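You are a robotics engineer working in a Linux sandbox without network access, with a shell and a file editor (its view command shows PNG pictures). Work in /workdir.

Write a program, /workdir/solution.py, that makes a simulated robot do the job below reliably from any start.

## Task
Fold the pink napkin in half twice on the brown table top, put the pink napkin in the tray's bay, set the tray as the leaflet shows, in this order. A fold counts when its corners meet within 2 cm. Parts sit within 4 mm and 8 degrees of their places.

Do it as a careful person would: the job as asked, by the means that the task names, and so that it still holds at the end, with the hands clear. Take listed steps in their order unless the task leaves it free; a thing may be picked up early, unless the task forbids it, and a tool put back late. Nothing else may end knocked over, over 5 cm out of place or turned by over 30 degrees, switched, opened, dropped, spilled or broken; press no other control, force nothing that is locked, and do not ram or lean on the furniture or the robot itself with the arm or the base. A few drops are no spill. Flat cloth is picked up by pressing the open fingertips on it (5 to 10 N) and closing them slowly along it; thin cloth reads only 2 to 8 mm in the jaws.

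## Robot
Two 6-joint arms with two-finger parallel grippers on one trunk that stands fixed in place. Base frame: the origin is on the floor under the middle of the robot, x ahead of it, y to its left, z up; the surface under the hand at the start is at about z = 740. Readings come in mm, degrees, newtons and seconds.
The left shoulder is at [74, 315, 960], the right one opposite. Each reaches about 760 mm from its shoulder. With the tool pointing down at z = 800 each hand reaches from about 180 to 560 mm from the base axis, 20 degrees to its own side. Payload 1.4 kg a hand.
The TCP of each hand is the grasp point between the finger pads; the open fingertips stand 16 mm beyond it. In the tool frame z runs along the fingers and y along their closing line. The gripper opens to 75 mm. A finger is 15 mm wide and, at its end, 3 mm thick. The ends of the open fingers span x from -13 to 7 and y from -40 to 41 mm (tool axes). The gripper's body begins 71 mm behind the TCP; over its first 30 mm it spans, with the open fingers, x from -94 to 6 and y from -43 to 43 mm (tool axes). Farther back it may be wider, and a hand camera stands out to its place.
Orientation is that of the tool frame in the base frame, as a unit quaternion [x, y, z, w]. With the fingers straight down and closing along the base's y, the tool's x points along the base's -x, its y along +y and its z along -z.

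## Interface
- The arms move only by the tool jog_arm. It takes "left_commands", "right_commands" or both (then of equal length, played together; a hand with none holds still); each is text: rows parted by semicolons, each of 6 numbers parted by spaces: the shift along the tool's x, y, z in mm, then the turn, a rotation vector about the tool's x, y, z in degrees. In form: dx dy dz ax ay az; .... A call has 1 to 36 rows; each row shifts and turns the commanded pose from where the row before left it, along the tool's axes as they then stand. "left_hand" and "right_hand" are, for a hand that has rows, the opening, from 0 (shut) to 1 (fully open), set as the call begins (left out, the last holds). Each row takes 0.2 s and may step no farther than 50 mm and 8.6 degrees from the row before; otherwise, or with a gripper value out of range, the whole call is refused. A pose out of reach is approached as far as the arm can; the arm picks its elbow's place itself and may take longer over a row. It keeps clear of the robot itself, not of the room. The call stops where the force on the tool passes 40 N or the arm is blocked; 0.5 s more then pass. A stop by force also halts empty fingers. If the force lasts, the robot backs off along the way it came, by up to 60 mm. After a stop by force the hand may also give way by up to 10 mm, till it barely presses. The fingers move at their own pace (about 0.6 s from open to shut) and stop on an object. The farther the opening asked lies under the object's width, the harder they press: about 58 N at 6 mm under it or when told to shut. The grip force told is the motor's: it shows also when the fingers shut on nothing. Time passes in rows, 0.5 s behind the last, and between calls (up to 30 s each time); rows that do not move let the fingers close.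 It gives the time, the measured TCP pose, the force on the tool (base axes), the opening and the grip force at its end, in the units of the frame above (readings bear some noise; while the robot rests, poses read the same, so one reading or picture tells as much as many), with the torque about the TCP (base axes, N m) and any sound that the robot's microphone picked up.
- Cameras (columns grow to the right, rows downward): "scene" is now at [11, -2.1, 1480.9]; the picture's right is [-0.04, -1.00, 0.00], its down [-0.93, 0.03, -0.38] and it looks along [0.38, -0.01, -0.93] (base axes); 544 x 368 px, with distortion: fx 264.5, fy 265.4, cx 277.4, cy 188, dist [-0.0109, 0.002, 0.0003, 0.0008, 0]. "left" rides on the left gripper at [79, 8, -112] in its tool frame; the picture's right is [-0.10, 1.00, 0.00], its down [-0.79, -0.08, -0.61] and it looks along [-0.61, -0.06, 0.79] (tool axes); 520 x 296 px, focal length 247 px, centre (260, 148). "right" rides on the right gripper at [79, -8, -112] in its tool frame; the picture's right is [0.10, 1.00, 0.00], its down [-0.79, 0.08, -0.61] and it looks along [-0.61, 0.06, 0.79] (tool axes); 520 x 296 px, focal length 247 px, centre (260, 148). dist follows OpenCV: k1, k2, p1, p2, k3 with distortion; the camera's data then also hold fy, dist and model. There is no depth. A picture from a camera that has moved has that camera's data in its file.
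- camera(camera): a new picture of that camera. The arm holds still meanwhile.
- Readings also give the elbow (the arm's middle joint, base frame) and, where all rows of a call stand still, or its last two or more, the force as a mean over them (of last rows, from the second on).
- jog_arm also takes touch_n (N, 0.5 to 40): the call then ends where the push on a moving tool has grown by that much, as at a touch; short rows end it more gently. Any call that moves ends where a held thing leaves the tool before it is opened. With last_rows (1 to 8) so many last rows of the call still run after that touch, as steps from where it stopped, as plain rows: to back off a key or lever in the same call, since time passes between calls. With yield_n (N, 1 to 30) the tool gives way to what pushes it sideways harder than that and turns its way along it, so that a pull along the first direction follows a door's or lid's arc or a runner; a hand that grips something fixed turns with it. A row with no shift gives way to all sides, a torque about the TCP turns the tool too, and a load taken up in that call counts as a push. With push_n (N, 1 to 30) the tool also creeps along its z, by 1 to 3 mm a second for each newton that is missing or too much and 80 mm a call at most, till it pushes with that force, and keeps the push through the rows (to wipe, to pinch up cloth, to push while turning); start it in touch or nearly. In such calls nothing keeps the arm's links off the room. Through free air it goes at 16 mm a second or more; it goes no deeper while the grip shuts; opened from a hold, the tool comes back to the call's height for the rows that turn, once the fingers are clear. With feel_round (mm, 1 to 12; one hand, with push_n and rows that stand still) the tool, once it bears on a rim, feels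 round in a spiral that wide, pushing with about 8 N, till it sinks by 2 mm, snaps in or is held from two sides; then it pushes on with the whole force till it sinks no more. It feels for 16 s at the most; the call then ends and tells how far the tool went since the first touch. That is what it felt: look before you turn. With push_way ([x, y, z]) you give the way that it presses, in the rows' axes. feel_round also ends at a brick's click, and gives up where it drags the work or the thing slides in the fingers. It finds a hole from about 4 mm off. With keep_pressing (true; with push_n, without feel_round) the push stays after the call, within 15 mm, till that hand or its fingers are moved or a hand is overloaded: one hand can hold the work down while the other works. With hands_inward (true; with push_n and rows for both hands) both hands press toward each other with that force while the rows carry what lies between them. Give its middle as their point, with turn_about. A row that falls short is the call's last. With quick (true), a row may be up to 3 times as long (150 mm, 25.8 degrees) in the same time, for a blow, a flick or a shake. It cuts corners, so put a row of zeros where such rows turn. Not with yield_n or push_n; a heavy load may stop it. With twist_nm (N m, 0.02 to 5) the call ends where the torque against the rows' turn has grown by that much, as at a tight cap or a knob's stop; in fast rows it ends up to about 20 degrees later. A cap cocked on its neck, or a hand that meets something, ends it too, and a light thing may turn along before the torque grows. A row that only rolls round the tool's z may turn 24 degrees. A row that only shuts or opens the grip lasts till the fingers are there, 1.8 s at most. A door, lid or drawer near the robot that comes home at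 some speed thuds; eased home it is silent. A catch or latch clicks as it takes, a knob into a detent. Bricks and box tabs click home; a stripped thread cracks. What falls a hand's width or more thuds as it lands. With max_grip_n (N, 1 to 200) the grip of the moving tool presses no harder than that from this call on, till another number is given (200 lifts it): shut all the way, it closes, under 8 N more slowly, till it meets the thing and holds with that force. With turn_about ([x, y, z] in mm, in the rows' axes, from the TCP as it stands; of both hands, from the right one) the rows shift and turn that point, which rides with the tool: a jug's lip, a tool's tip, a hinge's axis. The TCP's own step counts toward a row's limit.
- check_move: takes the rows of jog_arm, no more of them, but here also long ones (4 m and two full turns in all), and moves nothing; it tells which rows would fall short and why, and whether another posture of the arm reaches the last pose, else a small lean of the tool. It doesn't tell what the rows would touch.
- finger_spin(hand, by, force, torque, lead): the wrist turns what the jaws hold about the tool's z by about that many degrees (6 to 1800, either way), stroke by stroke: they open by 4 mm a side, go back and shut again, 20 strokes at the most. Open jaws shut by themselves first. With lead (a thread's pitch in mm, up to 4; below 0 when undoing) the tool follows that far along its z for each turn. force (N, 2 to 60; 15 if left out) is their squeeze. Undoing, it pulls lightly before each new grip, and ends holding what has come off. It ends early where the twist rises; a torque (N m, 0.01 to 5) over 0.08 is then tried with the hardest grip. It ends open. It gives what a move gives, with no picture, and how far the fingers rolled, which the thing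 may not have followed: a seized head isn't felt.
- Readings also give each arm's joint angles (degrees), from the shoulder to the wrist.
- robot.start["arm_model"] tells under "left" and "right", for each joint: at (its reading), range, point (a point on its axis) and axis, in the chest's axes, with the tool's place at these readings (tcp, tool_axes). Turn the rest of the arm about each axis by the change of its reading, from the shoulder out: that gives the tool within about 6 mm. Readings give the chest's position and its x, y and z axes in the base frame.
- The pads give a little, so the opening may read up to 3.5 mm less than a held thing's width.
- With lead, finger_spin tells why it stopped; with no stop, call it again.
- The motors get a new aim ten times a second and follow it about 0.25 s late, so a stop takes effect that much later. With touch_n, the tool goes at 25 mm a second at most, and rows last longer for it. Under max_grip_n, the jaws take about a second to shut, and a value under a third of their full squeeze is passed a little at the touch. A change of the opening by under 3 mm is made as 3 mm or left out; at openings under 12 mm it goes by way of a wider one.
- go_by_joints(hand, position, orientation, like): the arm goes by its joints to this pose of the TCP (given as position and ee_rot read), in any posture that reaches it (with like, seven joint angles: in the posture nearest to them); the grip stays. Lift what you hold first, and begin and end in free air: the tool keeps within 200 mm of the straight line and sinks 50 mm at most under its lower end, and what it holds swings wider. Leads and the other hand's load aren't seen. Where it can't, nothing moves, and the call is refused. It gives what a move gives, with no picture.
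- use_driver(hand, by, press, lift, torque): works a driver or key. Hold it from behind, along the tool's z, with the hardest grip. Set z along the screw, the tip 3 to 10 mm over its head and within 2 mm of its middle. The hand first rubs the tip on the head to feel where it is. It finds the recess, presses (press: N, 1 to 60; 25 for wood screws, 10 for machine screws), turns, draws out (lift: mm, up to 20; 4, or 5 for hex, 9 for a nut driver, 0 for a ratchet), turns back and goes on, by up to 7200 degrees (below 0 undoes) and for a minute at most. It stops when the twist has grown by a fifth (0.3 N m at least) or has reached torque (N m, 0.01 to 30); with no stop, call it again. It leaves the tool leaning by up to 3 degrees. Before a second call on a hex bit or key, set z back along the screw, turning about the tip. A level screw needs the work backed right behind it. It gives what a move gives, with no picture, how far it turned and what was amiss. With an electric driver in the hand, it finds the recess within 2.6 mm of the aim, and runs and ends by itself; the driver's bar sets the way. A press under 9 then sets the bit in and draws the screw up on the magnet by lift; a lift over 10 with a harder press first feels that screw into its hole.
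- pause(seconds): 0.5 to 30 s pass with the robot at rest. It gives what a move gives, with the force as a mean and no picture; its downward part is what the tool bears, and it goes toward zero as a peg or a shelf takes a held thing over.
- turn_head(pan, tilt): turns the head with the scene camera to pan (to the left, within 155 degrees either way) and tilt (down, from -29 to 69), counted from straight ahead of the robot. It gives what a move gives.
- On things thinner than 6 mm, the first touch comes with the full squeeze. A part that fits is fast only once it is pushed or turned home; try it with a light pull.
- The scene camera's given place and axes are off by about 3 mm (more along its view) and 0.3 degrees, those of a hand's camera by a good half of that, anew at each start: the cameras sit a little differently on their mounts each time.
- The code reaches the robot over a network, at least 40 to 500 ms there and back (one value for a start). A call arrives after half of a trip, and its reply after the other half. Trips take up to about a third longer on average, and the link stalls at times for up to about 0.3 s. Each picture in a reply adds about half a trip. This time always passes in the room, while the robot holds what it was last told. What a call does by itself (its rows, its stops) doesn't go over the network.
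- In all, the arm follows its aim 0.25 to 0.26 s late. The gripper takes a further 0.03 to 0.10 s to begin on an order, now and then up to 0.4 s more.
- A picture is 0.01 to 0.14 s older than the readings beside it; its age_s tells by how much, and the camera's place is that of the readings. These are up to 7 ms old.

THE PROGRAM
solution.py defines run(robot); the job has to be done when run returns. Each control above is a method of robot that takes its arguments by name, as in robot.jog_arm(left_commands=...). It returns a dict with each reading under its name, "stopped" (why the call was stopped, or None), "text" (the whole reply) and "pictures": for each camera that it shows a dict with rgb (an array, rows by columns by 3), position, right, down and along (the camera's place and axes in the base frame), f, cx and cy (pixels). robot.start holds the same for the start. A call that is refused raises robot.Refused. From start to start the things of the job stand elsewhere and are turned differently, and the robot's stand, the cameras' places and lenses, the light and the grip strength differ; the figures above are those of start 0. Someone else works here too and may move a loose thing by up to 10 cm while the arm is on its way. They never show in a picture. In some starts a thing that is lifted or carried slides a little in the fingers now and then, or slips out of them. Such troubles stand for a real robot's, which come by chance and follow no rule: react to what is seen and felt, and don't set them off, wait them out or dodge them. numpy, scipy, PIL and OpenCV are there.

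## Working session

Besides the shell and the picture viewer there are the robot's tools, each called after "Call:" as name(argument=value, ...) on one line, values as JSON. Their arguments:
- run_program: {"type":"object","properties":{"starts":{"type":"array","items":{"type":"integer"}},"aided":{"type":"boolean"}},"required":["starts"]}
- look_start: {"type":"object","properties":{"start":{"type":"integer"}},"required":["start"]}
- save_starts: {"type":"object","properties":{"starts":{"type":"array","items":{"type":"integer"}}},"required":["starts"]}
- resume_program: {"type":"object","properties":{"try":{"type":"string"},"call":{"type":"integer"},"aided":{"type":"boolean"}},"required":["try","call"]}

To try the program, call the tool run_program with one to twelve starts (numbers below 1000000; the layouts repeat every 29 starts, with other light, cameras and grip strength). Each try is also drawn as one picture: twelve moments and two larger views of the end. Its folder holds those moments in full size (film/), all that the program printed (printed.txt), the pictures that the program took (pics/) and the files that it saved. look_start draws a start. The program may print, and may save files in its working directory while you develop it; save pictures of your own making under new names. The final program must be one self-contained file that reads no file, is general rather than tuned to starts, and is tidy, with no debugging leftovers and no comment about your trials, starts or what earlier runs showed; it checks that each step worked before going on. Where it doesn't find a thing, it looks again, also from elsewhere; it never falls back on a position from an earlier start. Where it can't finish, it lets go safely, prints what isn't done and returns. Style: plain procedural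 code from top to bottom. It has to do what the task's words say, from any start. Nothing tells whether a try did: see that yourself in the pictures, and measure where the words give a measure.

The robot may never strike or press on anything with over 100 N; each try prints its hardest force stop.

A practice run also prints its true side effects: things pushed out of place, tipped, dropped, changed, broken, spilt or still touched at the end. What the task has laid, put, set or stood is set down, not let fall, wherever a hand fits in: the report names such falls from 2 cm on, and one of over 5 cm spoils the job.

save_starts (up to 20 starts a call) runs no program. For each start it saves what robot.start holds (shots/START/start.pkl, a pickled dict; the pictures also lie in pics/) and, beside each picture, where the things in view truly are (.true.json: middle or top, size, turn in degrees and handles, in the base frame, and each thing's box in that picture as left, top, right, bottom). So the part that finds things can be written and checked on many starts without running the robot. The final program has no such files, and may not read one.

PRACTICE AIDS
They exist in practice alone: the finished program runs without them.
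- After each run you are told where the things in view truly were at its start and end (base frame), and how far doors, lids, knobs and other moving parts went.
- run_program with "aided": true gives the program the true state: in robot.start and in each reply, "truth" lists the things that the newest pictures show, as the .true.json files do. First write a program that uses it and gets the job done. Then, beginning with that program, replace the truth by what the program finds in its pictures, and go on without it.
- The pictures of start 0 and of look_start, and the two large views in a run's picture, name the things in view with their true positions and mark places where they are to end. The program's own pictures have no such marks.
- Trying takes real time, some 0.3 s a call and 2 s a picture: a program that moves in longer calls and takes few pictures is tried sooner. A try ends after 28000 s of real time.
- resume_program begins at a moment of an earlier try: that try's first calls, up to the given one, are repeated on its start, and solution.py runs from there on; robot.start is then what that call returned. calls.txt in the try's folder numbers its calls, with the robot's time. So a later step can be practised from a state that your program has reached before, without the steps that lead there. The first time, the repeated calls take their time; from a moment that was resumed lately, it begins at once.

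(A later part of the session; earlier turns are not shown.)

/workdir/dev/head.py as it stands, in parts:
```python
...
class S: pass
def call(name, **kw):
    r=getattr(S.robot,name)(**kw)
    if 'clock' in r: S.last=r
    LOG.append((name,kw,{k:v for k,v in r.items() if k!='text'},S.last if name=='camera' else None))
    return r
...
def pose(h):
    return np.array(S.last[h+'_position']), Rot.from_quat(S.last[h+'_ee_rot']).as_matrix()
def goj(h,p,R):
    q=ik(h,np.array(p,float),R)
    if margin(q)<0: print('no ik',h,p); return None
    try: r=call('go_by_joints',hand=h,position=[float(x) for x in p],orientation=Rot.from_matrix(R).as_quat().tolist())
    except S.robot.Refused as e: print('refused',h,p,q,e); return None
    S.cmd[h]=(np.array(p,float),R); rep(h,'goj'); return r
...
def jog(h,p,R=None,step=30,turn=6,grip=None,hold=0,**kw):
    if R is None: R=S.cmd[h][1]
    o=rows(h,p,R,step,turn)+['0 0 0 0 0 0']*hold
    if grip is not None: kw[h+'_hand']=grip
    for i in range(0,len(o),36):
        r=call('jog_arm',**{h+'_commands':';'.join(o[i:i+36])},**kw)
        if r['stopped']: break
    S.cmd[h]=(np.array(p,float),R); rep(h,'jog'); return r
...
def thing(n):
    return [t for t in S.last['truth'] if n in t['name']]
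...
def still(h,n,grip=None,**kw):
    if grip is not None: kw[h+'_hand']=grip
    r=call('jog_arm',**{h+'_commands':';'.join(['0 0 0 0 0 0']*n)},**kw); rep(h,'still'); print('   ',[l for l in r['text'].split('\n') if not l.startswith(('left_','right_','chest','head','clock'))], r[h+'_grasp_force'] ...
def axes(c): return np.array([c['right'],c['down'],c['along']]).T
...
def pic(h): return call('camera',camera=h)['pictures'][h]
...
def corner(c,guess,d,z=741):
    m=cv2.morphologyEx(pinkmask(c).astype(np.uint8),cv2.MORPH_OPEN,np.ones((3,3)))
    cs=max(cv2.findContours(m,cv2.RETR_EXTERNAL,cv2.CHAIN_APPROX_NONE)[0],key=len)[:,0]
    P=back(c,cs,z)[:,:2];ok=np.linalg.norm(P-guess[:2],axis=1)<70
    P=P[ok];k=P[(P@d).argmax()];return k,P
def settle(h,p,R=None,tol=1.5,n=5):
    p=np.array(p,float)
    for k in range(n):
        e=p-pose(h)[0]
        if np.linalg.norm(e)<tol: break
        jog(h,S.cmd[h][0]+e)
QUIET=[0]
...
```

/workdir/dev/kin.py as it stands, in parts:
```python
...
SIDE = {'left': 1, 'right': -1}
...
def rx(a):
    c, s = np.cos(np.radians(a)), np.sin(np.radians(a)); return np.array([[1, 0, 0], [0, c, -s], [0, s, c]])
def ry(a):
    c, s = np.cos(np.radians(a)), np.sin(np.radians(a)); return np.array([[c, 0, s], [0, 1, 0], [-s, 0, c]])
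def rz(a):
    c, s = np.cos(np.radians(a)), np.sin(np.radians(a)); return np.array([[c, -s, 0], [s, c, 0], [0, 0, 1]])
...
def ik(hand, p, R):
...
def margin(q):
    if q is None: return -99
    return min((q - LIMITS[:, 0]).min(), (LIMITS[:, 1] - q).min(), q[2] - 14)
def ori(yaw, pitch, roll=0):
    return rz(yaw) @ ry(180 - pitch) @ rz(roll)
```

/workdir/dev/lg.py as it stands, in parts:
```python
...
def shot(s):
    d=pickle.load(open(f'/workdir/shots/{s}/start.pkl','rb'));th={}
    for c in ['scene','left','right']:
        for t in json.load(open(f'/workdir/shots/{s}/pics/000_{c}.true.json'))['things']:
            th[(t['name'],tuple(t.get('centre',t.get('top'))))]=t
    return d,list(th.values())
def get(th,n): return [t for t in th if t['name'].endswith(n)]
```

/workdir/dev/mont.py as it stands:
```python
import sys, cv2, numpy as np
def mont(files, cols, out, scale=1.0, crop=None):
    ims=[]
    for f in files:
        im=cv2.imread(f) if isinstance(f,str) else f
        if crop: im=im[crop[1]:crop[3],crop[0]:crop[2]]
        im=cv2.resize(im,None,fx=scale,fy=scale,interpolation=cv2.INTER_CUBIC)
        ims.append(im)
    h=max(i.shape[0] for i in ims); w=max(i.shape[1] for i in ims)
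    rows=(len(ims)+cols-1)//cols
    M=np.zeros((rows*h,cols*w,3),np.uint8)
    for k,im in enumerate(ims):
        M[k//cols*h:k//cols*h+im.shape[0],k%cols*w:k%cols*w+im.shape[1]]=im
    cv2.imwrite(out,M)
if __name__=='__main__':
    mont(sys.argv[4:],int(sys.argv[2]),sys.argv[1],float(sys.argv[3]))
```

View /workdir/dev/m.png

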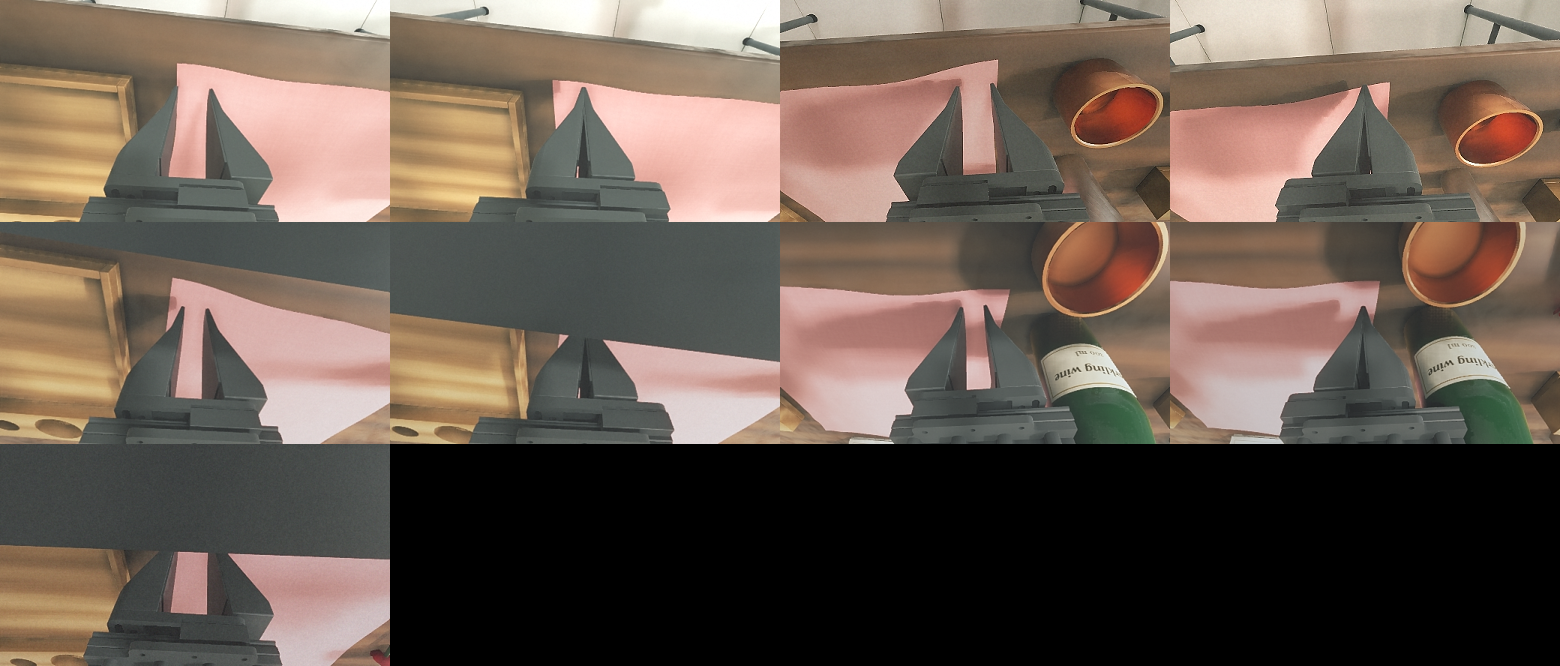

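```bash
cd /workdir; cat > dev/e4.py <<'E'
def pinch(h,guess,w,ix,iy,mode,F=7):
    s=SIDE[h];R=ori(0,0)
    jog(h,[guess[0]+15,guess[1]-s*20,max(790,S.cmd[h][0][2])],R,grip=w/75)
    jog(h,[guess[0]+15,guess[1]-s*20,770]);c=pic(h)
    k,P=corner(c,guess,np.array([-1,s]))
    y=k[1]-s*(iy+w/2+1.5)
    Q=P[(abs(P[:,1]-y)<w/2+2)&(P[:,0]<k[0]+20)];x=Q[:,0].max()+ix-3
    settle(h,[x,y,765]);t=S.last['clock']
    if mode=='push':
        still(h,5,push_n=F);t=S.last['clock'];still(h,10,grip=0,push_n=F)
        S.cmd[h]=(np.array([*S.cmd[h][0][:2],pose(h)[0][2]-12]),R)
    else:
        jog(h,[*S.cmd[h][0][:2],745],step=5,hold=2);t=S.last['clock']
        still(h,5,grip=0,**({'max_grip_n':7} if mode=='soft' else {}))
        if mode=='soft': still(h,2,grip=0,max_grip_n=200)
    at=pose(h)[0];print('PINCH',w,ix,iy,mode,F,'at',at-[*k,0],'F',S.last[h+'_ft_force'],'w',S.last[h+'_gripper_width'],S.last[h+'_grasp_force'],'dt %.1f'%(S.last['clock']-t))
    jog(h,[*S.cmd[h][0][:2],785],step=10);pic(h);print('  lifted',S.last[h+'_gripper_width'],thing('napkin')[0]['top_z'])
    return at-[*k,0],at
def body(robot):
    QUIET[0]=1
    key=tuple(int(x) for x in thing('sleeve')[0]['centre'][:2])
    T={(312,185):[(35,5,4,'push'),(35,12,4,'push'),(45,5,4,'push'),(45,12,8,'push'),(28,12,8,'push')],
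       (384,266):[(35,12,8,'pos'),(35,20,10,'pos'),(35,12,8,'soft'),(30,20,10,'push'),(24,20,10,'push')],
       (343,218):[(35,5,10,'push',10),(30,8,4,'push',10),(35,8,4,'push',5),(40,8,4,'push'),(55,8,4,'push')]}[key]
    h='right'
    for t in T:
        C=np.array(thing('napkin')[0]['own_corners']); near=C[np.argsort(C[:,0])[:2]]; near=near[np.argsort(-near[:,1]*SIDE[h])]
        pinch(h,near[0],*t)
        jog(h,[*S.cmd[h][0][:2],762],step=10);still(h,3,grip=.5);jog(h,[*S.cmd[h][0][:2],790],step=10)
E
sed -i "s/rep(h,'still'); print('   ',.*/rep(h,'still'); return r/" dev/head.py
cat dev/kin.py dev/head.py dev/e4.py > solution.py; cd dev; python3 -c "
from lg import *
d,th=shot(0);c=d['pictures']['scene']
def back(c,uv,z):
    uv=np.asarray(uv,float);d=np.stack([(uv[...,0]-c['cx'])/c['f'],(uv[...,1]-c['cy'])/c.get('fy',c['f']),uv[...,0]*0+1],-1)@axes(c).T
    return c['position']+d*((z-c['position'][2])/d[...,2])[...,None]
for z in (820,860,890): print(back(c,[[90,238],[440,222],[69,350],[481,332]],z))
L=pickle.load(open('../runs/006_start1/log.pkl','rb'))
P=[r['pictures']['right'] for n,k,r,_ in L if n=='camera' and k['camera']=='right']
for c,uv in zip(P,([[200,12],[500,65]],[[0,88],[520,185]])):
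    print(c['position'])
    for z in (820,840,860): print(back(c,uv,z).ravel())
"
```

```text
[[ 160.91  462.22  820.  ]
 [ 170.13 -424.86  820.  ]
 [ -81.47  451.93  820.  ]
 [ -79.43 -449.16  820.  ]]
[[ 151.84  434.11  860.  ]
 [ 160.5  -399.27  860.  ]
 [ -75.87  424.45  860.  ]
 [ -73.95 -422.1   860.  ]]
[[ 145.03  413.04  890.  ]
 [ 153.28 -380.08  890.  ]
 [ -71.67  403.84  890.  ]
 [ -69.85 -401.81  890.  ]]
[ 154.  -137.1  887.1]
[ 166.4  -150.79  820.    171.55  -70.16  820.  ]
[ 162.7  -146.71  840.    166.32  -90.11  840.  ]
[ 159.01 -142.63  860.    161.09 -110.06  860.  ]
[ 138.8 -143.5  891.3]
[ 177.97 -221.09  820.    199.83  -33.08  820.  ]
[ 166.98 -199.32  840.    182.71  -64.05  840.  ]
[ 155.99 -177.56  860.    165.59  -95.03  860.  ]
```

Call:
run_program(starts=[2,4,8], aided=true)

```text
start 2: the program ran to its end; ended at 76 s after 68 calls; force stops 0; side effects: none; picture: runs/007_start2/film.png
truly, at the start (base frame, mm): pink napkin middle [458.0, -47.0, 740.0], its own corners [[290.0, 119.0, 741.0], [295.0, -205.0, 741.0], [618.0, -205.0, 742.0], [613.0, 117.0, 741.0]], 100% lying open; brown table top top [640.0, -50.0, 740.0], turned -90.0 degrees; tray's bay top [415.0, -375.0, 748.0], turned -90.0 degrees; toasting flute middle [422.0, 195.0, 799.0], turned 22.0 degrees; copper bottle sleeve middle [312.0, 185.0, 762.0], turned -170.0 degrees; slim vase middle [331.0, 293.0, 782.0], turned 145.0 degrees; toasting flute middle [482.0, 460.0, 799.0], turned -135.0 degrees; small sparkling wine bottle middle [583.0, 229.0, 832.0], turned 134.0 degrees; silk rose middle [473.0, 407.0, 749.0], turned -99.0 degrees; rose block middle [460.0, 335.0, 761.0], turned -90.0 degrees; oak toast tray middle [450.0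, -375.0, 754.0], turned -90.0 degrees
truly, at the end (base frame, mm): pink napkin middle [435.0, -85.0, 741.0], its own corners [[242.0, 47.0, 737.0], [300.0, -237.0, 741.0], [615.0, -218.0, 742.0], [560.0, 101.0, 741.0]], 100% lying open; brown table top top [640.0, -50.0, 740.0], turned -90.0 degrees; tray's bay top [415.0, -371.0, 748.0], turned -91.0 degrees; toasting flute middle [422.0, 195.0, 799.0], turned 22.0 degrees; copper bottle sleeve middle [312.0, 185.0, 762.0], turned -170.0 degrees; slim vase middle [331.0, 293.0, 782.0], turned 145.0 degrees; toasting flute middle [482.0, 460.0, 799.0], turned -135.0 degrees; small sparkling wine bottle middle [583.0, 229.0, 832.0], turned 134.0 degrees; silk rose middle [473.0, 407.0, 749.0], turned -99.0 degrees; oak toast tray middle [450.0, -372.0, 754.0], turned -91.0 degrees; rose block middle [460.0, 335.0, 761.0], turned -90.0 degrees
PINCH 35 5 4 push 7 at [  4.7  25.1 755.2] F [-0.3, -0.3, 7.5] w 0.0 46.1 dt 3.2
  lifted 0.0 742.0
PINCH 35 12 4 push 7 at [ 11.1  24.4 754.9] F [-0.4, -0.6, 8.4] w 0.0 46.0 dt 3.2
  lifted 0.0 742.0
PINCH 45 5 4 push 7 at [  4.4  30.  755. ] F [-0.5, -1.5, 8.3] w 0.0 43.3 dt 3.2
  lifted 0.0 751.0
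PINCH 45 12 8 push 7 at [ 66.9  52.5 754.3] F [-2.2, -1.4, 6.7] w 0.0 30.2 dt 3.0
  lifted 0.0 754.0
PINCH 28 12 8 push 7 at [ 12.3  25.9 754.8] F [-2.0, -1.1, 8.4] w 1.8 60.3 dt 3.2
  lifted 1.8 780.0

start 4: the program ran to its end; ended at 87 s after 76 calls; force stops 0; side effects: none; picture: runs/007_start4/film.png
truly, at the start (base frame, mm): pink napkin middle [555.0, -9.0, 740.0], its own corners [[397.0, 166.0, 741.0], [383.0, -157.0, 741.0], [704.0, -176.0, 743.0], [719.0, 146.0, 741.0]], 100% lying open; brown table top top [690.0, 0.0, 740.0], turned -90.0 degrees; tray's bay top [465.0, -325.0, 748.0], turned -90.0 degrees; toasting flute middle [582.0, 306.0, 799.0], turned -46.0 degrees; copper bottle sleeve middle [384.0, 266.0, 762.0], turned -86.0 degrees; slim vase middle [430.0, 343.0, 782.0], turned -8.0 degrees; toasting flute middle [553.0, 214.0, 799.0], turned 30.0 degrees; small sparkling wine bottle middle [503.0, 307.0, 832.0], turned -79.0 degrees; silk rose middle [736.0, 367.0, 749.0], turned -60.0 degrees; rose block middle [510.0, 385.0, 761.0], turned -90.0 degrees; oak toast tray middle [500.0, -325.0, 754.0], turned -90.0 degrees
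truly, at the end (base frame, mm): pink napkin middle [521.0, -47.0, 742.0], its own corners [[342.0, 101.0, 741.0], [371.0, -193.0, 741.0], [682.0, -196.0, 743.0], [665.0, 125.0, 741.0]], 98% lying open; brown table top top [690.0, 0.0, 740.0], turned -90.0 degrees; tray's bay top [465.0, -325.0, 748.0], turned -90.0 degrees; toasting flute middle [582.0, 306.0, 799.0], turned -46.0 degrees; copper bottle sleeve middle [384.0, 266.0, 762.0], turned -86.0 degrees; slim vase middle [430.0, 343.0, 782.0], turned -8.0 degrees; toasting flute middle [553.0, 214.0, 799.0], turned 30.0 degrees; small sparkling wine bottle middle [503.0, 307.0, 832.0], turned -79.0 degrees; silk rose middle [736.0, 367.0, 749.0], turned -60.0 degrees; oak toast tray middle [500.0, -325.0, 754.0], turned -90.0 degrees; rose block middle [510.0, 385.0, 761.0], turned -90.0 degrees
PINCH 35 12 8 pos 7 at [ 18.1  29.4 757.2] F [-0.6, -0.9, 4.9] w 0.0 41.9 dt 2.4
  lifted 0.0 743.0
PINCH 35 20 10 pos 7 at [ 22.2  29.7 757. ] F [-2.5, -0.6, 5.3] w 0.7 1.8 dt 6.4
  lifted 0.3 750.0
PINCH 35 12 8 soft 7 at [ 13.7  28.1 757. ] F [0.0, -0.8, 6.4] w 2.0 27.0 dt 4.4
  lifted 2.0 773.0
PINCH 30 20 10 push 7 at [ 23.7  27.8 757.3] F [-1.1, -0.3, 8.6] w 1.7 54.2 dt 4.2
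  lifted 1.7 767.0
PINCH 24 20 10 push 7 at [ 21.3  24.2 756.3] F [-2.0, -1.7, 7.5] w 1.7 54.0 dt 3.4
  lifted 1.7 770.0

start 8: the program ran to its end; ended at 94 s after 72 calls; force stops 0; side effects: none; picture: runs/007_start8/film.png
truly, at the start (base frame, mm): pink napkin middle [530.0, -10.0, 740.0], its own corners [[373.0, 166.0, 741.0], [357.0, -157.0, 741.0], [678.0, -178.0, 743.0], [695.0, 144.0, 741.0]], 100% lying open; brown table top top [690.0, 0.0, 740.0], turned -90.0 degrees; tray's bay top [465.0, -325.0, 748.0], turned -90.0 degrees; toasting flute middle [579.0, 256.0, 799.0], turned -102.0 degrees; copper bottle sleeve middle [343.0, 218.0, 762.0], turned 179.0 degrees; slim vase middle [408.0, 386.0, 782.0], turned -73.0 degrees; toasting flute middle [441.0, 288.0, 799.0], turned -103.0 degrees; small sparkling wine bottle middle [749.0, 272.0, 832.0], turned -163.0 degrees; silk rose middle [669.0, 370.0, 749.0], turned -100.0 degrees; rose block middle [510.0, 385.0, 761.0], turned -90.0 degrees; oak toast tray middle [500.0, -325.0, 754.0], turned -90.0 degrees
truly, at the end (base frame, mm): pink napkin middle [516.0, -22.0, 744.0], its own corners [[339.0, 123.0, 741.0], [364.0, -127.0, 741.0], [667.0, -155.0, 741.0], [662.0, 141.0, 741.0]], 84% lying open; brown table top top [690.0, 0.0, 740.0], turned -90.0 degrees; tray's bay top [459.0, -261.0, 748.0], turned -91.0 degrees; toasting flute middle [579.0, 256.0, 799.0], turned -102.0 degrees; copper bottle sleeve middle [343.0, 218.0, 762.0], turned 179.0 degrees; slim vase middle [408.0, 386.0, 782.0], turned -73.0 degrees; toasting flute middle [441.0, 288.0, 799.0], turned -103.0 degrees; small sparkling wine bottle middle [749.0, 272.0, 832.0], turned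 -163.0 degrees; silk rose middle [669.0, 370.0, 749.0], turned -100.0 degrees; oak toast tray middle [494.0, -262.0, 754.0], turned -91.0 degrees; rose block middle [510.0, 385.0, 761.0], turned -90.0 degrees
PINCH 35 5 10 push 10 at [ 11.   29.6 756.3] F [-2.7, -0.8, 10.4] w 0.0 45.8 dt 3.0
  lifted 0.0 743.0
PINCH 30 8 4 push 10 at [ 12.7  23.  756.4] F [-1.7, -1.6, 10.0] w 0.0 45.4 dt 3.6
  lifted 0.0 743.0
PINCH 35 8 4 push 5 at [  9.   23.9 756.9] F [-0.9, -0.1, 5.5] w 0.0 46.0 dt 2.9
  lifted 0.0 743.0
PINCH 40 8 4 push 7 at [-18.5  41.2 755.4] F [0.4, -1.0, 7.5] w 0.0 46.4 dt 3.1
  lifted 0.0 743.0
PINCH 55 8 4 push 7 at [ 13.3  32.7 762.5] F [-1.4, -5.6, 7.4] w 8.3 59.9 dt 7.6
  lifted 7.6 772.0
```

```bash
cd /workdir; cd dev; python3 -c "
from mont import *;import glob
F=[]
for s in (2,4,8): F+=sorted(glob.glob(f'../runs/007_start{s}/pics/*_right.png'))[1:]
F=[F[i*10+j] for i in range(3) for j in (0,2,4,6,8,1,3,5,7,9)]
mont(F,5,'m.png',1.0,(100,20,420,190))"
```

```text
(no output)
```

View /workdir/dev/m.png

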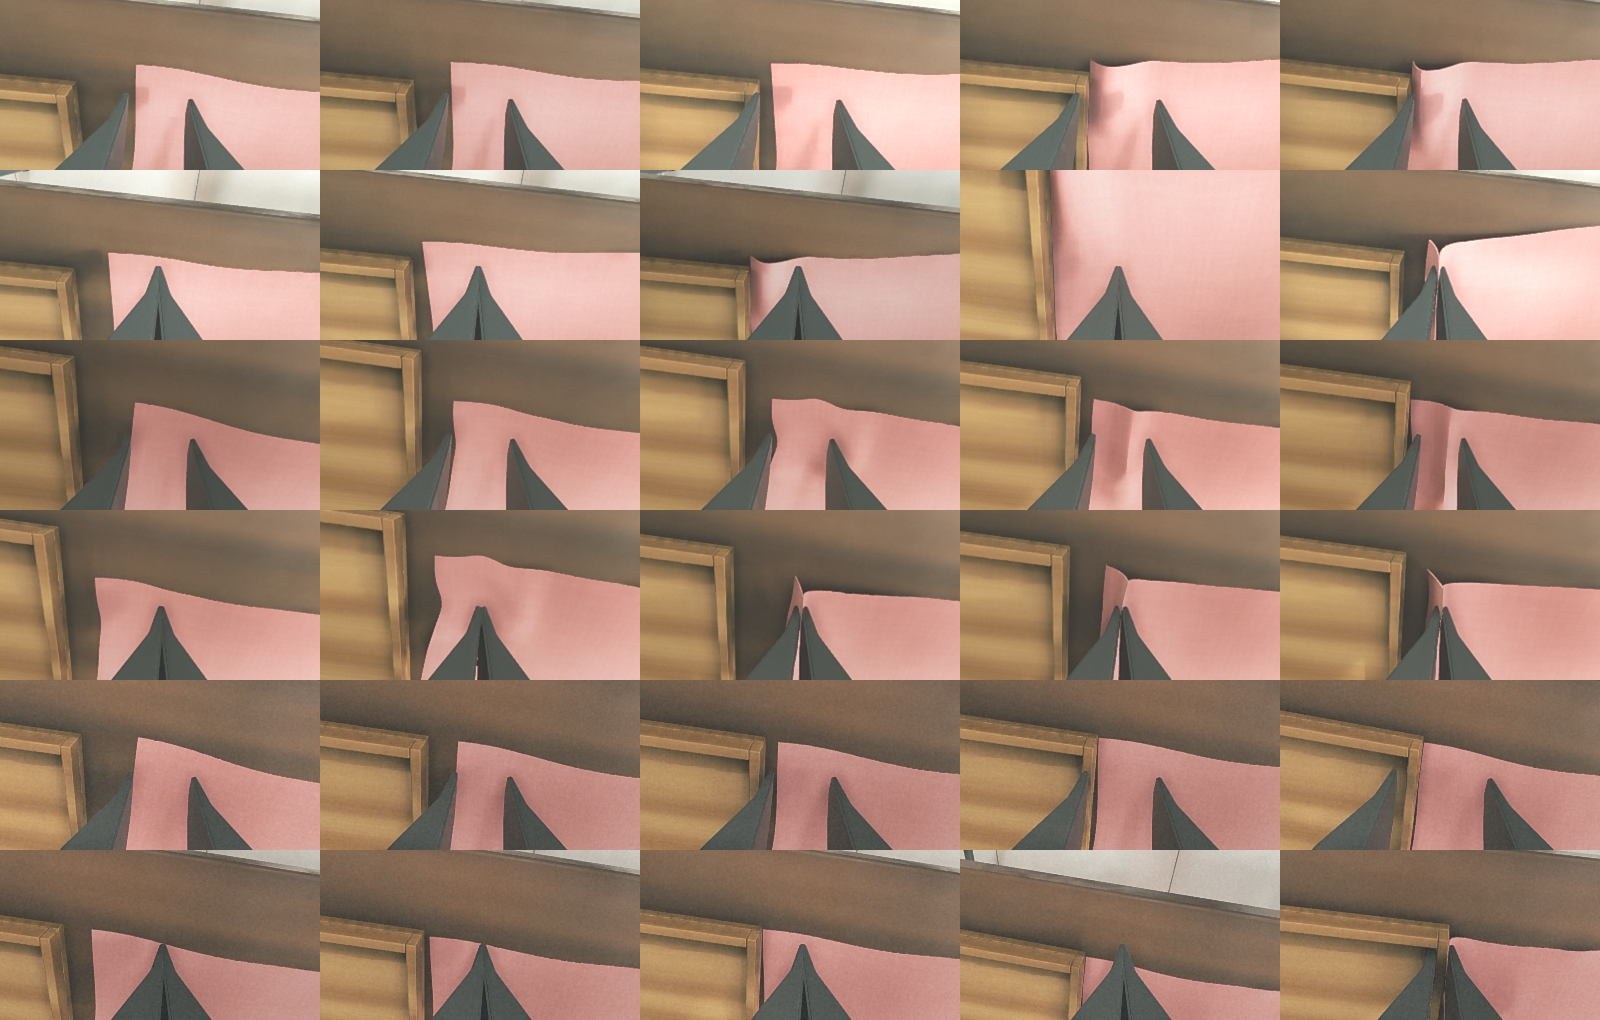

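```bash
cd /workdir; cat > dev/e5.py <<'E'
def pinch(h,p,w,roll,pitch,mode,F=7):
    R=rx(roll)@ori(0,pitch)
    jog(h,[*p,790],R,grip=w/75)
    jog(h,[*p,765]);c0=np.array(thing('napkin')[0]['own_corners'])
    still(h,5,push_n=F);t=S.last['clock'];tq=S.last[h+'_ft_torque']
    if mode=='push': still(h,3,grip=0,push_n=F)
    if mode=='soft': still(h,3,grip=0,push_n=F,max_grip_n=7);still(h,1,grip=0,max_grip_n=200)
    S.cmd[h]=(np.array([*S.cmd[h][0][:2],pose(h)[0][2]-12]),R)
    c1=np.array(thing('napkin')[0]['own_corners'])
    print('PINCH',w,'roll',roll,'pitch',pitch,mode,F,'read roll %.1f'%np.degrees(pose(h)[1][2,1]),'tq',tq,'z',pose(h)[0][2],'w',S.last[h+'_gripper_width'],S.last[h+'_grasp_force'],'dt %.1f'%(S.last['clock']-t),'drag',(c1-c0)[:,1])
    jog(h,[*S.cmd[h][0][:2],775],step=10);print('  lifted',S.last[h+'_gripper_width'],thing('napkin')[0]['top_z'])
    jog(h,[*S.cmd[h][0][:2],760],step=10);still(h,1,grip=.5)
def body(robot):
    QUIET[0]=1
    key=tuple(int(x) for x in thing('sleeve')[0]['centre'][:2])
    T={(312,185):[(35,0,0,'push'),(35,2,0,'push'),(35,-2,0,'push'),(35,4,0,'push'),(35,-4,0,'push'),(35,0,0,'soft')],
       (384,266):[(35,0,12,'push'),(35,2,12,'push'),(35,-2,12,'push'),(35,4,12,'push'),(35,-4,12,'push'),(35,0,12,'soft')],
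       (343,218):[(35,0,0,'soft'),(35,2,0,'soft'),(35,-2,0,'soft'),(60,0,0,'push'),(35,0,25,'push'),(25,0,25,'soft')]}[key]
    h='right'
    for t,d in zip(T,[(-130,-90),(-130,0),(-130,90),(-50,-90),(-50,0),(-50,80)]):
        c=np.array(thing('napkin')[0]['centre'][:2])
        pinch(h,c+d,*t)
E
cat dev/kin.py dev/head.py dev/e5.py > solution.py
```

```text
(no output)
```

Call:
run_program(starts=[2,4,8], aided=true)

```text
start 2: the program ran to its end; ended at 58 s after 43 calls; force stops 0; side effects: toast napkin is still touched; picture: runs/008_start2/film.png
truly, at the start (base frame, mm): pink napkin middle [458.0, -47.0, 740.0], its own corners [[290.0, 119.0, 741.0], [295.0, -205.0, 741.0], [618.0, -205.0, 742.0], [613.0, 117.0, 741.0]], 100% lying open; brown table top top [640.0, -50.0, 740.0], turned -90.0 degrees; tray's bay top [415.0, -375.0, 748.0], turned -90.0 degrees; toasting flute middle [422.0, 195.0, 799.0], turned 22.0 degrees; copper bottle sleeve middle [312.0, 185.0, 762.0], turned -170.0 degrees; slim vase middle [331.0, 293.0, 782.0], turned 145.0 degrees; toasting flute middle [482.0, 460.0, 799.0], turned -135.0 degrees; small sparkling wine bottle middle [583.0, 229.0, 832.0], turned 134.0 degrees; silk rose middle [473.0, 407.0, 749.0], turned -99.0 degrees; rose block middle [460.0, 335.0, 761.0], turned -90.0 degrees; oak toast tray middle [450.0, -375.0, 754.0], turned -90.0 degrees
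truly, at the end (base frame, mm): pink napkin middle [450.0, -105.0, 744.0], its own corners [[250.0, -50.0, 740.0], [310.0, -226.0, 741.0], [628.0, -218.0, 742.0], [539.0, 90.0, 741.0]], 84% lying open; brown table top top [640.0, -50.0, 740.0], turned -90.0 degrees; toasting flute middle [422.0, 195.0, 799.0], turned 22.0 degrees; copper bottle sleeve middle [312.0, 185.0, 762.0], turned -170.0 degrees; slim vase middle [331.0, 293.0, 782.0], turned 145.0 degrees; toasting flute middle [482.0, 460.0, 799.0], turned -135.0 degrees; small sparkling wine bottle middle [583.0, 229.0, 832.0], turned 134.0 degrees; silk rose middle [473.0, 407.0, 749.0], turned -99.0 degrees; rose block middle [460.0, 335.0, 761.0], turned -90.0 degrees; oak toast tray middle [450.0, -375.0, 754.0], turned -90.0 degrees; leaflet middle [853.0, -99.0, 873.0], turned -98.0 degrees
PINCH 35 roll 0 pitch 0 push 7 read roll 0.8 tq [0.07, -0.01, -0.02] z 755.6 w 0.0 45.9 dt 2.0 drag [-21. -18.   0.   0.]
  lifted 0.0 742.0
PINCH 35 roll 2 pitch 0 push 7 read roll 2.5 tq [0.05, -0.05, -0.02] z 756.2 w 0.0 46.8 dt 2.0 drag [-19. -11.   0.   0.]
  lifted 0.0 742.0
PINCH 35 roll -2 pitch 0 push 7 read roll -1.1 tq [0.05, -0.03, 0.0] z 757.3 w 0.0 46.2 dt 2.6 drag [-22.  -7.   1.  -1.]
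  lifted 0.0 742.0
PINCH 35 roll 4 pitch 0 push 7 read roll 4.6 tq [-0.09, -0.01, 0.01] z 755.5 w 2.2 59.8 dt 1.9 drag [ -1.  18.  -9. -10.]
  lifted 2.2 789.0
PINCH 35 roll -4 pitch 0 push 7 read roll -2.9 tq [0.03, -0.01, -0.02] z 754.5 w 0.0 46.4 dt 2.4 drag [-12.  -2.   0.  -6.]
  lifted 0.0 769.0
PINCH 35 roll 0 pitch 0 soft 7 read roll 1.3 tq [0.05, -0.05, 0.02] z 756.1 w 0.0 45.9 dt 4.0 drag [ 0.  0.  0. -5.]
  lifted 0.0 768.0

start 4: the program ran to its end; ended at 69 s after 43 calls; force stops 0; side effects: toast napkin is still touched; picture: runs/008_start4/film.png
truly, at the start (base frame, mm): pink napkin middle [555.0, -9.0, 740.0], its own corners [[397.0, 166.0, 741.0], [383.0, -157.0, 741.0], [704.0, -176.0, 743.0], [719.0, 146.0, 741.0]], 100% lying open; brown table top top [690.0, 0.0, 740.0], turned -90.0 degrees; tray's bay top [465.0, -325.0, 748.0], turned -90.0 degrees; toasting flute middle [582.0, 306.0, 799.0], turned -46.0 degrees; copper bottle sleeve middle [384.0, 266.0, 762.0], turned -86.0 degrees; slim vase middle [430.0, 343.0, 782.0], turned -8.0 degrees; toasting flute middle [553.0, 214.0, 799.0], turned 30.0 degrees; small sparkling wine bottle middle [503.0, 307.0, 832.0], turned -79.0 degrees; silk rose middle [736.0, 367.0, 749.0], turned -60.0 degrees; rose block middle [510.0, 385.0, 761.0], turned -90.0 degrees; oak toast tray middle [500.0, -325.0, 754.0], turned -90.0 degrees
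truly, at the end (base frame, mm): pink napkin middle [566.0, -64.0, 747.0], its own corners [[421.0, -19.0, 741.0], [421.0, -184.0, 741.0], [722.0, -181.0, 742.0], [631.0, 123.0, 741.0]], 70% lying open; brown table top top [690.0, 0.0, 740.0], turned -90.0 degrees; tray's bay top [465.0, -325.0, 748.0], turned -90.0 degrees; toasting flute middle [582.0, 306.0, 799.0], turned -46.0 degrees; copper bottle sleeve middle [384.0, 266.0, 762.0], turned -86.0 degrees; slim vase middle [430.0, 343.0, 782.0], turned -8.0 degrees; toasting flute middle [553.0, 214.0, 799.0], turned 30.0 degrees; small sparkling wine bottle middle [503.0, 307.0, 832.0], turned -79.0 degrees; silk rose middle [736.0, 367.0, 749.0], turned -60.0 degrees; oak toast tray middle [500.0, -325.0, 754.0], turned -90.0 degrees; leaflet middle [857.0, 2.0, 873.0], turned -97.0 degrees; rose block middle [510.0, 385.0, 761.0], turned -90.0 degrees
PINCH 35 roll 0 pitch 12 push 7 read roll 0.9 tq [0.12, 0.03, -0.01] z 760.0 w 0.0 41.5 dt 1.9 drag [-16. -13.   0.   0.]
  lifted 0.0 743.0
PINCH 35 roll 2 pitch 12 push 7 read roll 2.5 tq [-0.06, 0.05, 0.02] z 761.1 w 1.7 54.1 dt 2.2 drag [-11.  27.  -1.  -1.]
  lifted 1.7 760.0
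PINCH 35 roll -2 pitch 12 push 7 read roll -0.1 tq [0.09, 0.02, 0.04] z 762.3 w 0.0 42.0 dt 1.4 drag [-14.  -1.   0.   0.]
  lifted 0.0 759.0
PINCH 35 roll 4 pitch 12 push 7 read roll 4.2 tq [-0.12, 0.07, 0.0] z 760.2 w 2.0 20.1 dt 6.0 drag [-15.  -2.   0.  -5.]
  lifted 2.0 784.0
PINCH 35 roll -4 pitch 12 push 7 read roll -2.9 tq [0.06, 0.03, -0.02] z 760.4 w 2.0 54.3 dt 2.0 drag [13. -2.  0. -1.]
  lifted 2.0 782.0
PINCH 35 roll 0 pitch 12 soft 7 read roll -1.1 tq [0.11, 0.05, 0.03] z 761.6 w 2.0 54.1 dt 4.3 drag [13. -2.  0.  1.]
  lifted 2.0 780.0

start 8: the program ran to its end; ended at 69 s after 46 calls; force stops 0; side effects: toast napkin is still touched; picture: runs/008_start8/film.png
truly, at the start (base frame, mm): pink napkin middle [530.0, -10.0, 740.0], its own corners [[373.0, 166.0, 741.0], [357.0, -157.0, 741.0], [678.0, -178.0, 743.0], [695.0, 144.0, 741.0]], 100% lying open; brown table top top [690.0, 0.0, 740.0], turned -90.0 degrees; tray's bay top [465.0, -325.0, 748.0], turned -90.0 degrees; toasting flute middle [579.0, 256.0, 799.0], turned -102.0 degrees; copper bottle sleeve middle [343.0, 218.0, 762.0], turned 179.0 degrees; slim vase middle [408.0, 386.0, 782.0], turned -73.0 degrees; toasting flute middle [441.0, 288.0, 799.0], turned -103.0 degrees; small sparkling wine bottle middle [749.0, 272.0, 832.0], turned -163.0 degrees; silk rose middle [669.0, 370.0, 749.0], turned -100.0 degrees; rose block middle [510.0, 385.0, 761.0], turned -90.0 degrees; oak toast tray middle [500.0, -325.0, 754.0], turned -90.0 degrees
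truly, at the end (base frame, mm): pink napkin middle [538.0, 1.0, 740.0], its own corners [[393.0, 184.0, 741.0], [356.0, -131.0, 741.0], [671.0, -178.0, 743.0], [713.0, 141.0, 741.0]], 100% lying open; brown table top top [690.0, 0.0, 740.0], turned -90.0 degrees; tray's bay top [465.0, -325.0, 748.0], turned -90.0 degrees; toasting flute middle [579.0, 256.0, 799.0], turned -102.0 degrees; copper bottle sleeve middle [343.0, 218.0, 762.0], turned 179.0 degrees; slim vase middle [408.0, 386.0, 782.0], turned -73.0 degrees; toasting flute middle [441.0, 288.0, 799.0], turned -103.0 degrees; small sparkling wine bottle middle [749.0, 272.0, 832.0], turned -163.0 degrees; silk rose middle [669.0, 370.0, 749.0], turned -100.0 degrees; rose block middle [510.0, 385.0, 761.0], turned -90.0 degrees; oak toast tray middle [500.0, -325.0, 754.0], turned -90.0 degrees; leaflet middle [874.0, -115.0, 873.0], turned -103.0 degrees
PINCH 35 roll 0 pitch 0 soft 7 read roll 0.8 tq [0.04, 0.04, 0.0] z 757.3 w 0.0 0.6 dt 4.1 drag [-18. -18.  -1.  -1.]
  lifted 0.0 743.0
PINCH 35 roll 2 pitch 0 soft 7 read roll 3.2 tq [0.09, 0.04, 0.04] z 758.2 w 0.0 6.2 dt 5.0 drag [-14.  -4.   0.   0.]
  lifted 0.0 743.0
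PINCH 35 roll -2 pitch 0 soft 7 read roll -1.1 tq [0.08, -0.05, 0.03] z 759.4 w 0.0 23.9 dt 4.4 drag [-9.  2.  0.  0.]
  lifted 0.0 743.0
PINCH 60 roll 0 pitch 0 push 7 read roll 0.8 tq [0.08, -0.01, -0.01] z 757.1 w 0.0 42.7 dt 2.4 drag [-26. -33.  -9.  -9.]
  lifted 0.0 743.0
PINCH 35 roll 0 pitch 25 push 7 read roll 1.4 tq [0.04, 0.04, 0.02] z 761.0 w 0.0 45.7 dt 1.5 drag [-15. -18.  -4.  -4.]
  lifted 0.0 743.0
PINCH 25 roll 0 pitch 25 soft 7 read roll 2.0 tq [0.04, 0.0, 0.02] z 762.4 w 0.0 35.6 dt 3.4 drag [ 3.  4. -1. -2.]
  lifted 0.0 747.0
```

```bash
cd /workdir; cat > dev/e6.py <<'E'
def body(robot):
    QUIET[0]=1
    rng=np.random.default_rng(int(S.last['right_position'][0]*10))
    T=np.array(thing('toast tray')[0]['centre'])+[90,0,14]
    for h,n in (('right',22),('left',10)):
        if h=='left':
            goj('right',[230,-520,1020],ori(-30,30)); jog(h,[*S.cmd[h][0][:2],1000],ori(0,25))
            if not goj(h,[330,50,1000],ori(-40,30)): break
        k=0
        for it in range(20000):
            p=T+rng.uniform([-280,-200,60],[60,330,220]);R=rz(rng.uniform(-70,60))@ry(180-rng.uniform(-20,45))@rx(rng.uniform(-20,20))@rz(rng.uniform(-80,80))
            q=ik(h,p,R)
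            if margin(q)<6 or p[0]<270 or p[1]>T[1]+330-(0 if h=='left' else 100): continue
            cp=p+R@[79,0,-112];d=R.T@(T-cp);dist=np.linalg.norm(d);d/=dist
            if cp[0]<210 or cp[2]<840 or dist>(330 if h=='right' else 450) or d@[-.42,0,.907]<np.cos(np.radians(12)): continue
            if not goj(h,p,R): continue
            if k%2: jog(h,p+rng.normal(0,6,3),hold=2)
            call('camera',camera=h);k+=1
            if k==n:break
E
cat dev/kin.py dev/head.py dev/e6.py > solution.py
```

```text
(no output)
```

Call:
run_program(starts=[7,11,3,22], aided=true)

```text
start 7: the program ran to its end; ended at 75 s after 83 calls; force stops 0; side effects: none; picture: runs/009_start7/film.png
truly, at the start (base frame, mm): pink napkin middle [506.0, 103.0, 740.0], its own corners [[336.0, 267.0, 741.0], [344.0, -56.0, 741.0], [666.0, -54.0, 743.0], [660.0, 268.0, 741.0]], 100% lying open; brown table top top [640.0, 100.0, 740.0], turned -90.0 degrees; tray's bay top [415.0, -225.0, 748.0], turned -90.0 degrees; toasting flute middle [369.0, 297.0, 799.0], turned -90.0 degrees; copper bottle sleeve middle [347.0, 378.0, 762.0], turned 32.0 degrees; slim vase middle [565.0, 308.0, 782.0], turned -173.0 degrees; toasting flute middle [349.0, 572.0, 799.0], turned -71.0 degrees; small sparkling wine bottle middle [493.0, 328.0, 832.0], turned 60.0 degrees; silk rose middle [616.0, 484.0, 749.0], turned -143.0 degrees; oak toast tray middle [450.0, -225.0, 754.0], turned -90.0 degrees; rose block middle [460.0, 485.0, 761.0], turned -90.0 degrees
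truly, at the end (base frame, mm): pink napkin middle [506.0, 103.0, 740.0], its own corners [[336.0, 267.0, 741.0], [344.0, -56.0, 741.0], [666.0, -54.0, 743.0], [660.0, 268.0, 741.0]], 100% lying open; brown table top top [640.0, 100.0, 740.0], turned -90.0 degrees; tray's bay top [415.0, -225.0, 748.0], turned -90.0 degrees; toasting flute middle [369.0, 297.0, 799.0], turned -90.0 degrees; copper bottle sleeve middle [347.0, 378.0, 762.0], turned 32.0 degrees; slim vase middle [565.0, 308.0, 782.0], turned -173.0 degrees; toasting flute middle [349.0, 572.0, 799.0], turned -71.0 degrees; small sparkling wine bottle middle [493.0, 328.0, 832.0], turned 60.0 degrees; silk rose middle [616.0, 484.0, 749.0], turned -143.0 degrees; oak toast tray middle [450.0, -225.0, 754.0], turned -90.0 degrees

start 11: the program ran to its end; ended at 69 s after 83 calls; force stops 0; side effects: none; picture: runs/009_start11/film.png
truly, at the start (base frame, mm): pink napkin middle [425.0, 54.0, 740.0], its own corners [[260.0, 224.0, 741.0], [258.0, -100.0, 741.0], [581.0, -109.0, 742.0], [584.0, 215.0, 741.0]], 100% lying open; brown table top top [590.0, 50.0, 740.0], turned -90.0 degrees; tray's bay top [365.0, -275.0, 748.0], turned -90.0 degrees; toasting flute middle [357.0, 271.0, 799.0], turned -171.0 degrees; copper bottle sleeve middle [250.0, 291.0, 762.0], turned -137.0 degrees; slim vase middle [561.0, 456.0, 782.0], turned 146.0 degrees; toasting flute middle [517.0, 287.0, 799.0], turned 173.0 degrees; small sparkling wine bottle middle [326.0, 409.0, 832.0], turned -156.0 degrees; silk rose middle [501.0, 424.0, 749.0], turned 68.0 degrees; rose block middle [414.0, 376.0, 761.0], turned -85.0 degrees; oak toast tray middle [400.0, -275.0, 754.0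], turned -90.0 degrees
truly, at the end (base frame, mm): pink napkin middle [425.0, 54.0, 740.0], its own corners [[260.0, 224.0, 741.0], [258.0, -100.0, 741.0], [581.0, -109.0, 742.0], [584.0, 215.0, 741.0]], 100% lying open; tray's bay top [365.0, -275.0, 748.0], turned -90.0 degrees; toasting flute middle [357.0, 271.0, 799.0], turned -171.0 degrees; copper bottle sleeve middle [250.0, 291.0, 762.0], turned -137.0 degrees; toasting flute middle [517.0, 287.0, 799.0], turned 173.0 degrees; oak toast tray middle [400.0, -275.0, 754.0], turned -90.0 degrees

start 3: the program ran to its end; ended at 69 s after 83 calls; force stops 0; side effects: none; picture: runs/009_start3/film.png
truly, at the start (base frame, mm): pink napkin middle [375.0, 54.0, 740.0], its own corners [[210.0, 224.0, 741.0], [208.0, -100.0, 741.0], [531.0, -109.0, 742.0], [534.0, 215.0, 741.0]], 100% lying open; brown table top top [540.0, 50.0, 740.0], turned -90.0 degrees; tray's bay top [315.0, -275.0, 748.0], turned -90.0 degrees; toasting flute middle [235.0, 391.0, 799.0], turned 139.0 degrees; copper bottle sleeve middle [239.0, 268.0, 762.0], turned 101.0 degrees; slim vase middle [344.0, 343.0, 782.0], turned -167.0 degrees; toasting flute middle [444.0, 355.0, 799.0], turned -42.0 degrees; small sparkling wine bottle middle [562.0, 297.0, 832.0], turned -130.0 degrees; silk rose middle [412.0, 253.0, 749.0], turned 100.0 degrees; rose block middle [360.0, 435.0, 761.0], turned -90.0 degrees; oak toast tray middle [350.0, -275.0, 754.0], turned -90.0 degrees; leaflet middle [696.0, 17.0, 873.0], turned -99.0 degrees
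truly, at the end (base frame, mm): pink napkin middle [375.0, 54.0, 740.0], its own corners [[210.0, 224.0, 741.0], [208.0, -100.0, 741.0], [531.0, -109.0, 742.0], [534.0, 215.0, 741.0]], 100% lying open; tray's bay top [315.0, -275.0, 748.0], turned -90.0 degrees; toasting flute middle [235.0, 391.0, 799.0], turned 139.0 degrees; slim vase middle [344.0, 343.0, 782.0], turned -167.0 degrees; toasting flute middle [444.0, 355.0, 799.0], turned -42.0 degrees; small sparkling wine bottle middle [562.0, 297.0, 832.0], turned -130.0 degrees; oak toast tray middle [350.0, -275.0, 754.0], turned -90.0 degrees; leaflet middle [696.0, 17.0, 873.0], turned -99.0 degrees

start 22: the program ran to its end; ended at 108 s after 83 calls; force stops 0; side effects: none; picture: runs/009_start22/film.png
truly, at the start (base frame, mm): pink napkin middle [525.0, 104.0, 740.0], its own corners [[360.0, 274.0, 741.0], [358.0, -50.0, 741.0], [681.0, -59.0, 742.0], [684.0, 265.0, 741.0]], 100% lying open; brown table top top [690.0, 100.0, 740.0], turned -90.0 degrees; tray's bay top [465.0, -225.0, 748.0], turned -90.0 degrees; toasting flute middle [565.0, 314.0, 799.0], turned -140.0 degrees; copper bottle sleeve middle [394.0, 404.0, 762.0], turned -71.0 degrees; slim vase middle [417.0, 502.0, 782.0], turned 147.0 degrees; toasting flute middle [630.0, 575.0, 799.0], turned 121.0 degrees; small sparkling wine bottle middle [733.0, 363.0, 832.0], turned 40.0 degrees; silk rose middle [448.0, 301.0, 750.0], turned 40.0 degrees; rose block middle [510.0, 485.0, 761.0], turned -90.0 degrees; oak toast tray middle [500.0, -225.0, 754.0], turned -90.0 degrees
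truly, at the end (base frame, mm): pink napkin middle [525.0, 104.0, 740.0], its own corners [[360.0, 274.0, 741.0], [358.0, -50.0, 741.0], [681.0, -59.0, 742.0], [684.0, 265.0, 741.0]], 100% lying open; brown table top top [690.0, 100.0, 740.0], turned -90.0 degrees; tray's bay top [465.0, -225.0, 748.0], turned -90.0 degrees; toasting flute middle [565.0, 314.0, 799.0], turned -140.0 degrees; toasting flute middle [630.0, 575.0, 799.0], turned 121.0 degrees; small sparkling wine bottle middle [733.0, 363.0, 832.0], turned 40.0 degrees; oak toast tray middle [500.0, -225.0, 754.0], turned -90.0 degrees
```

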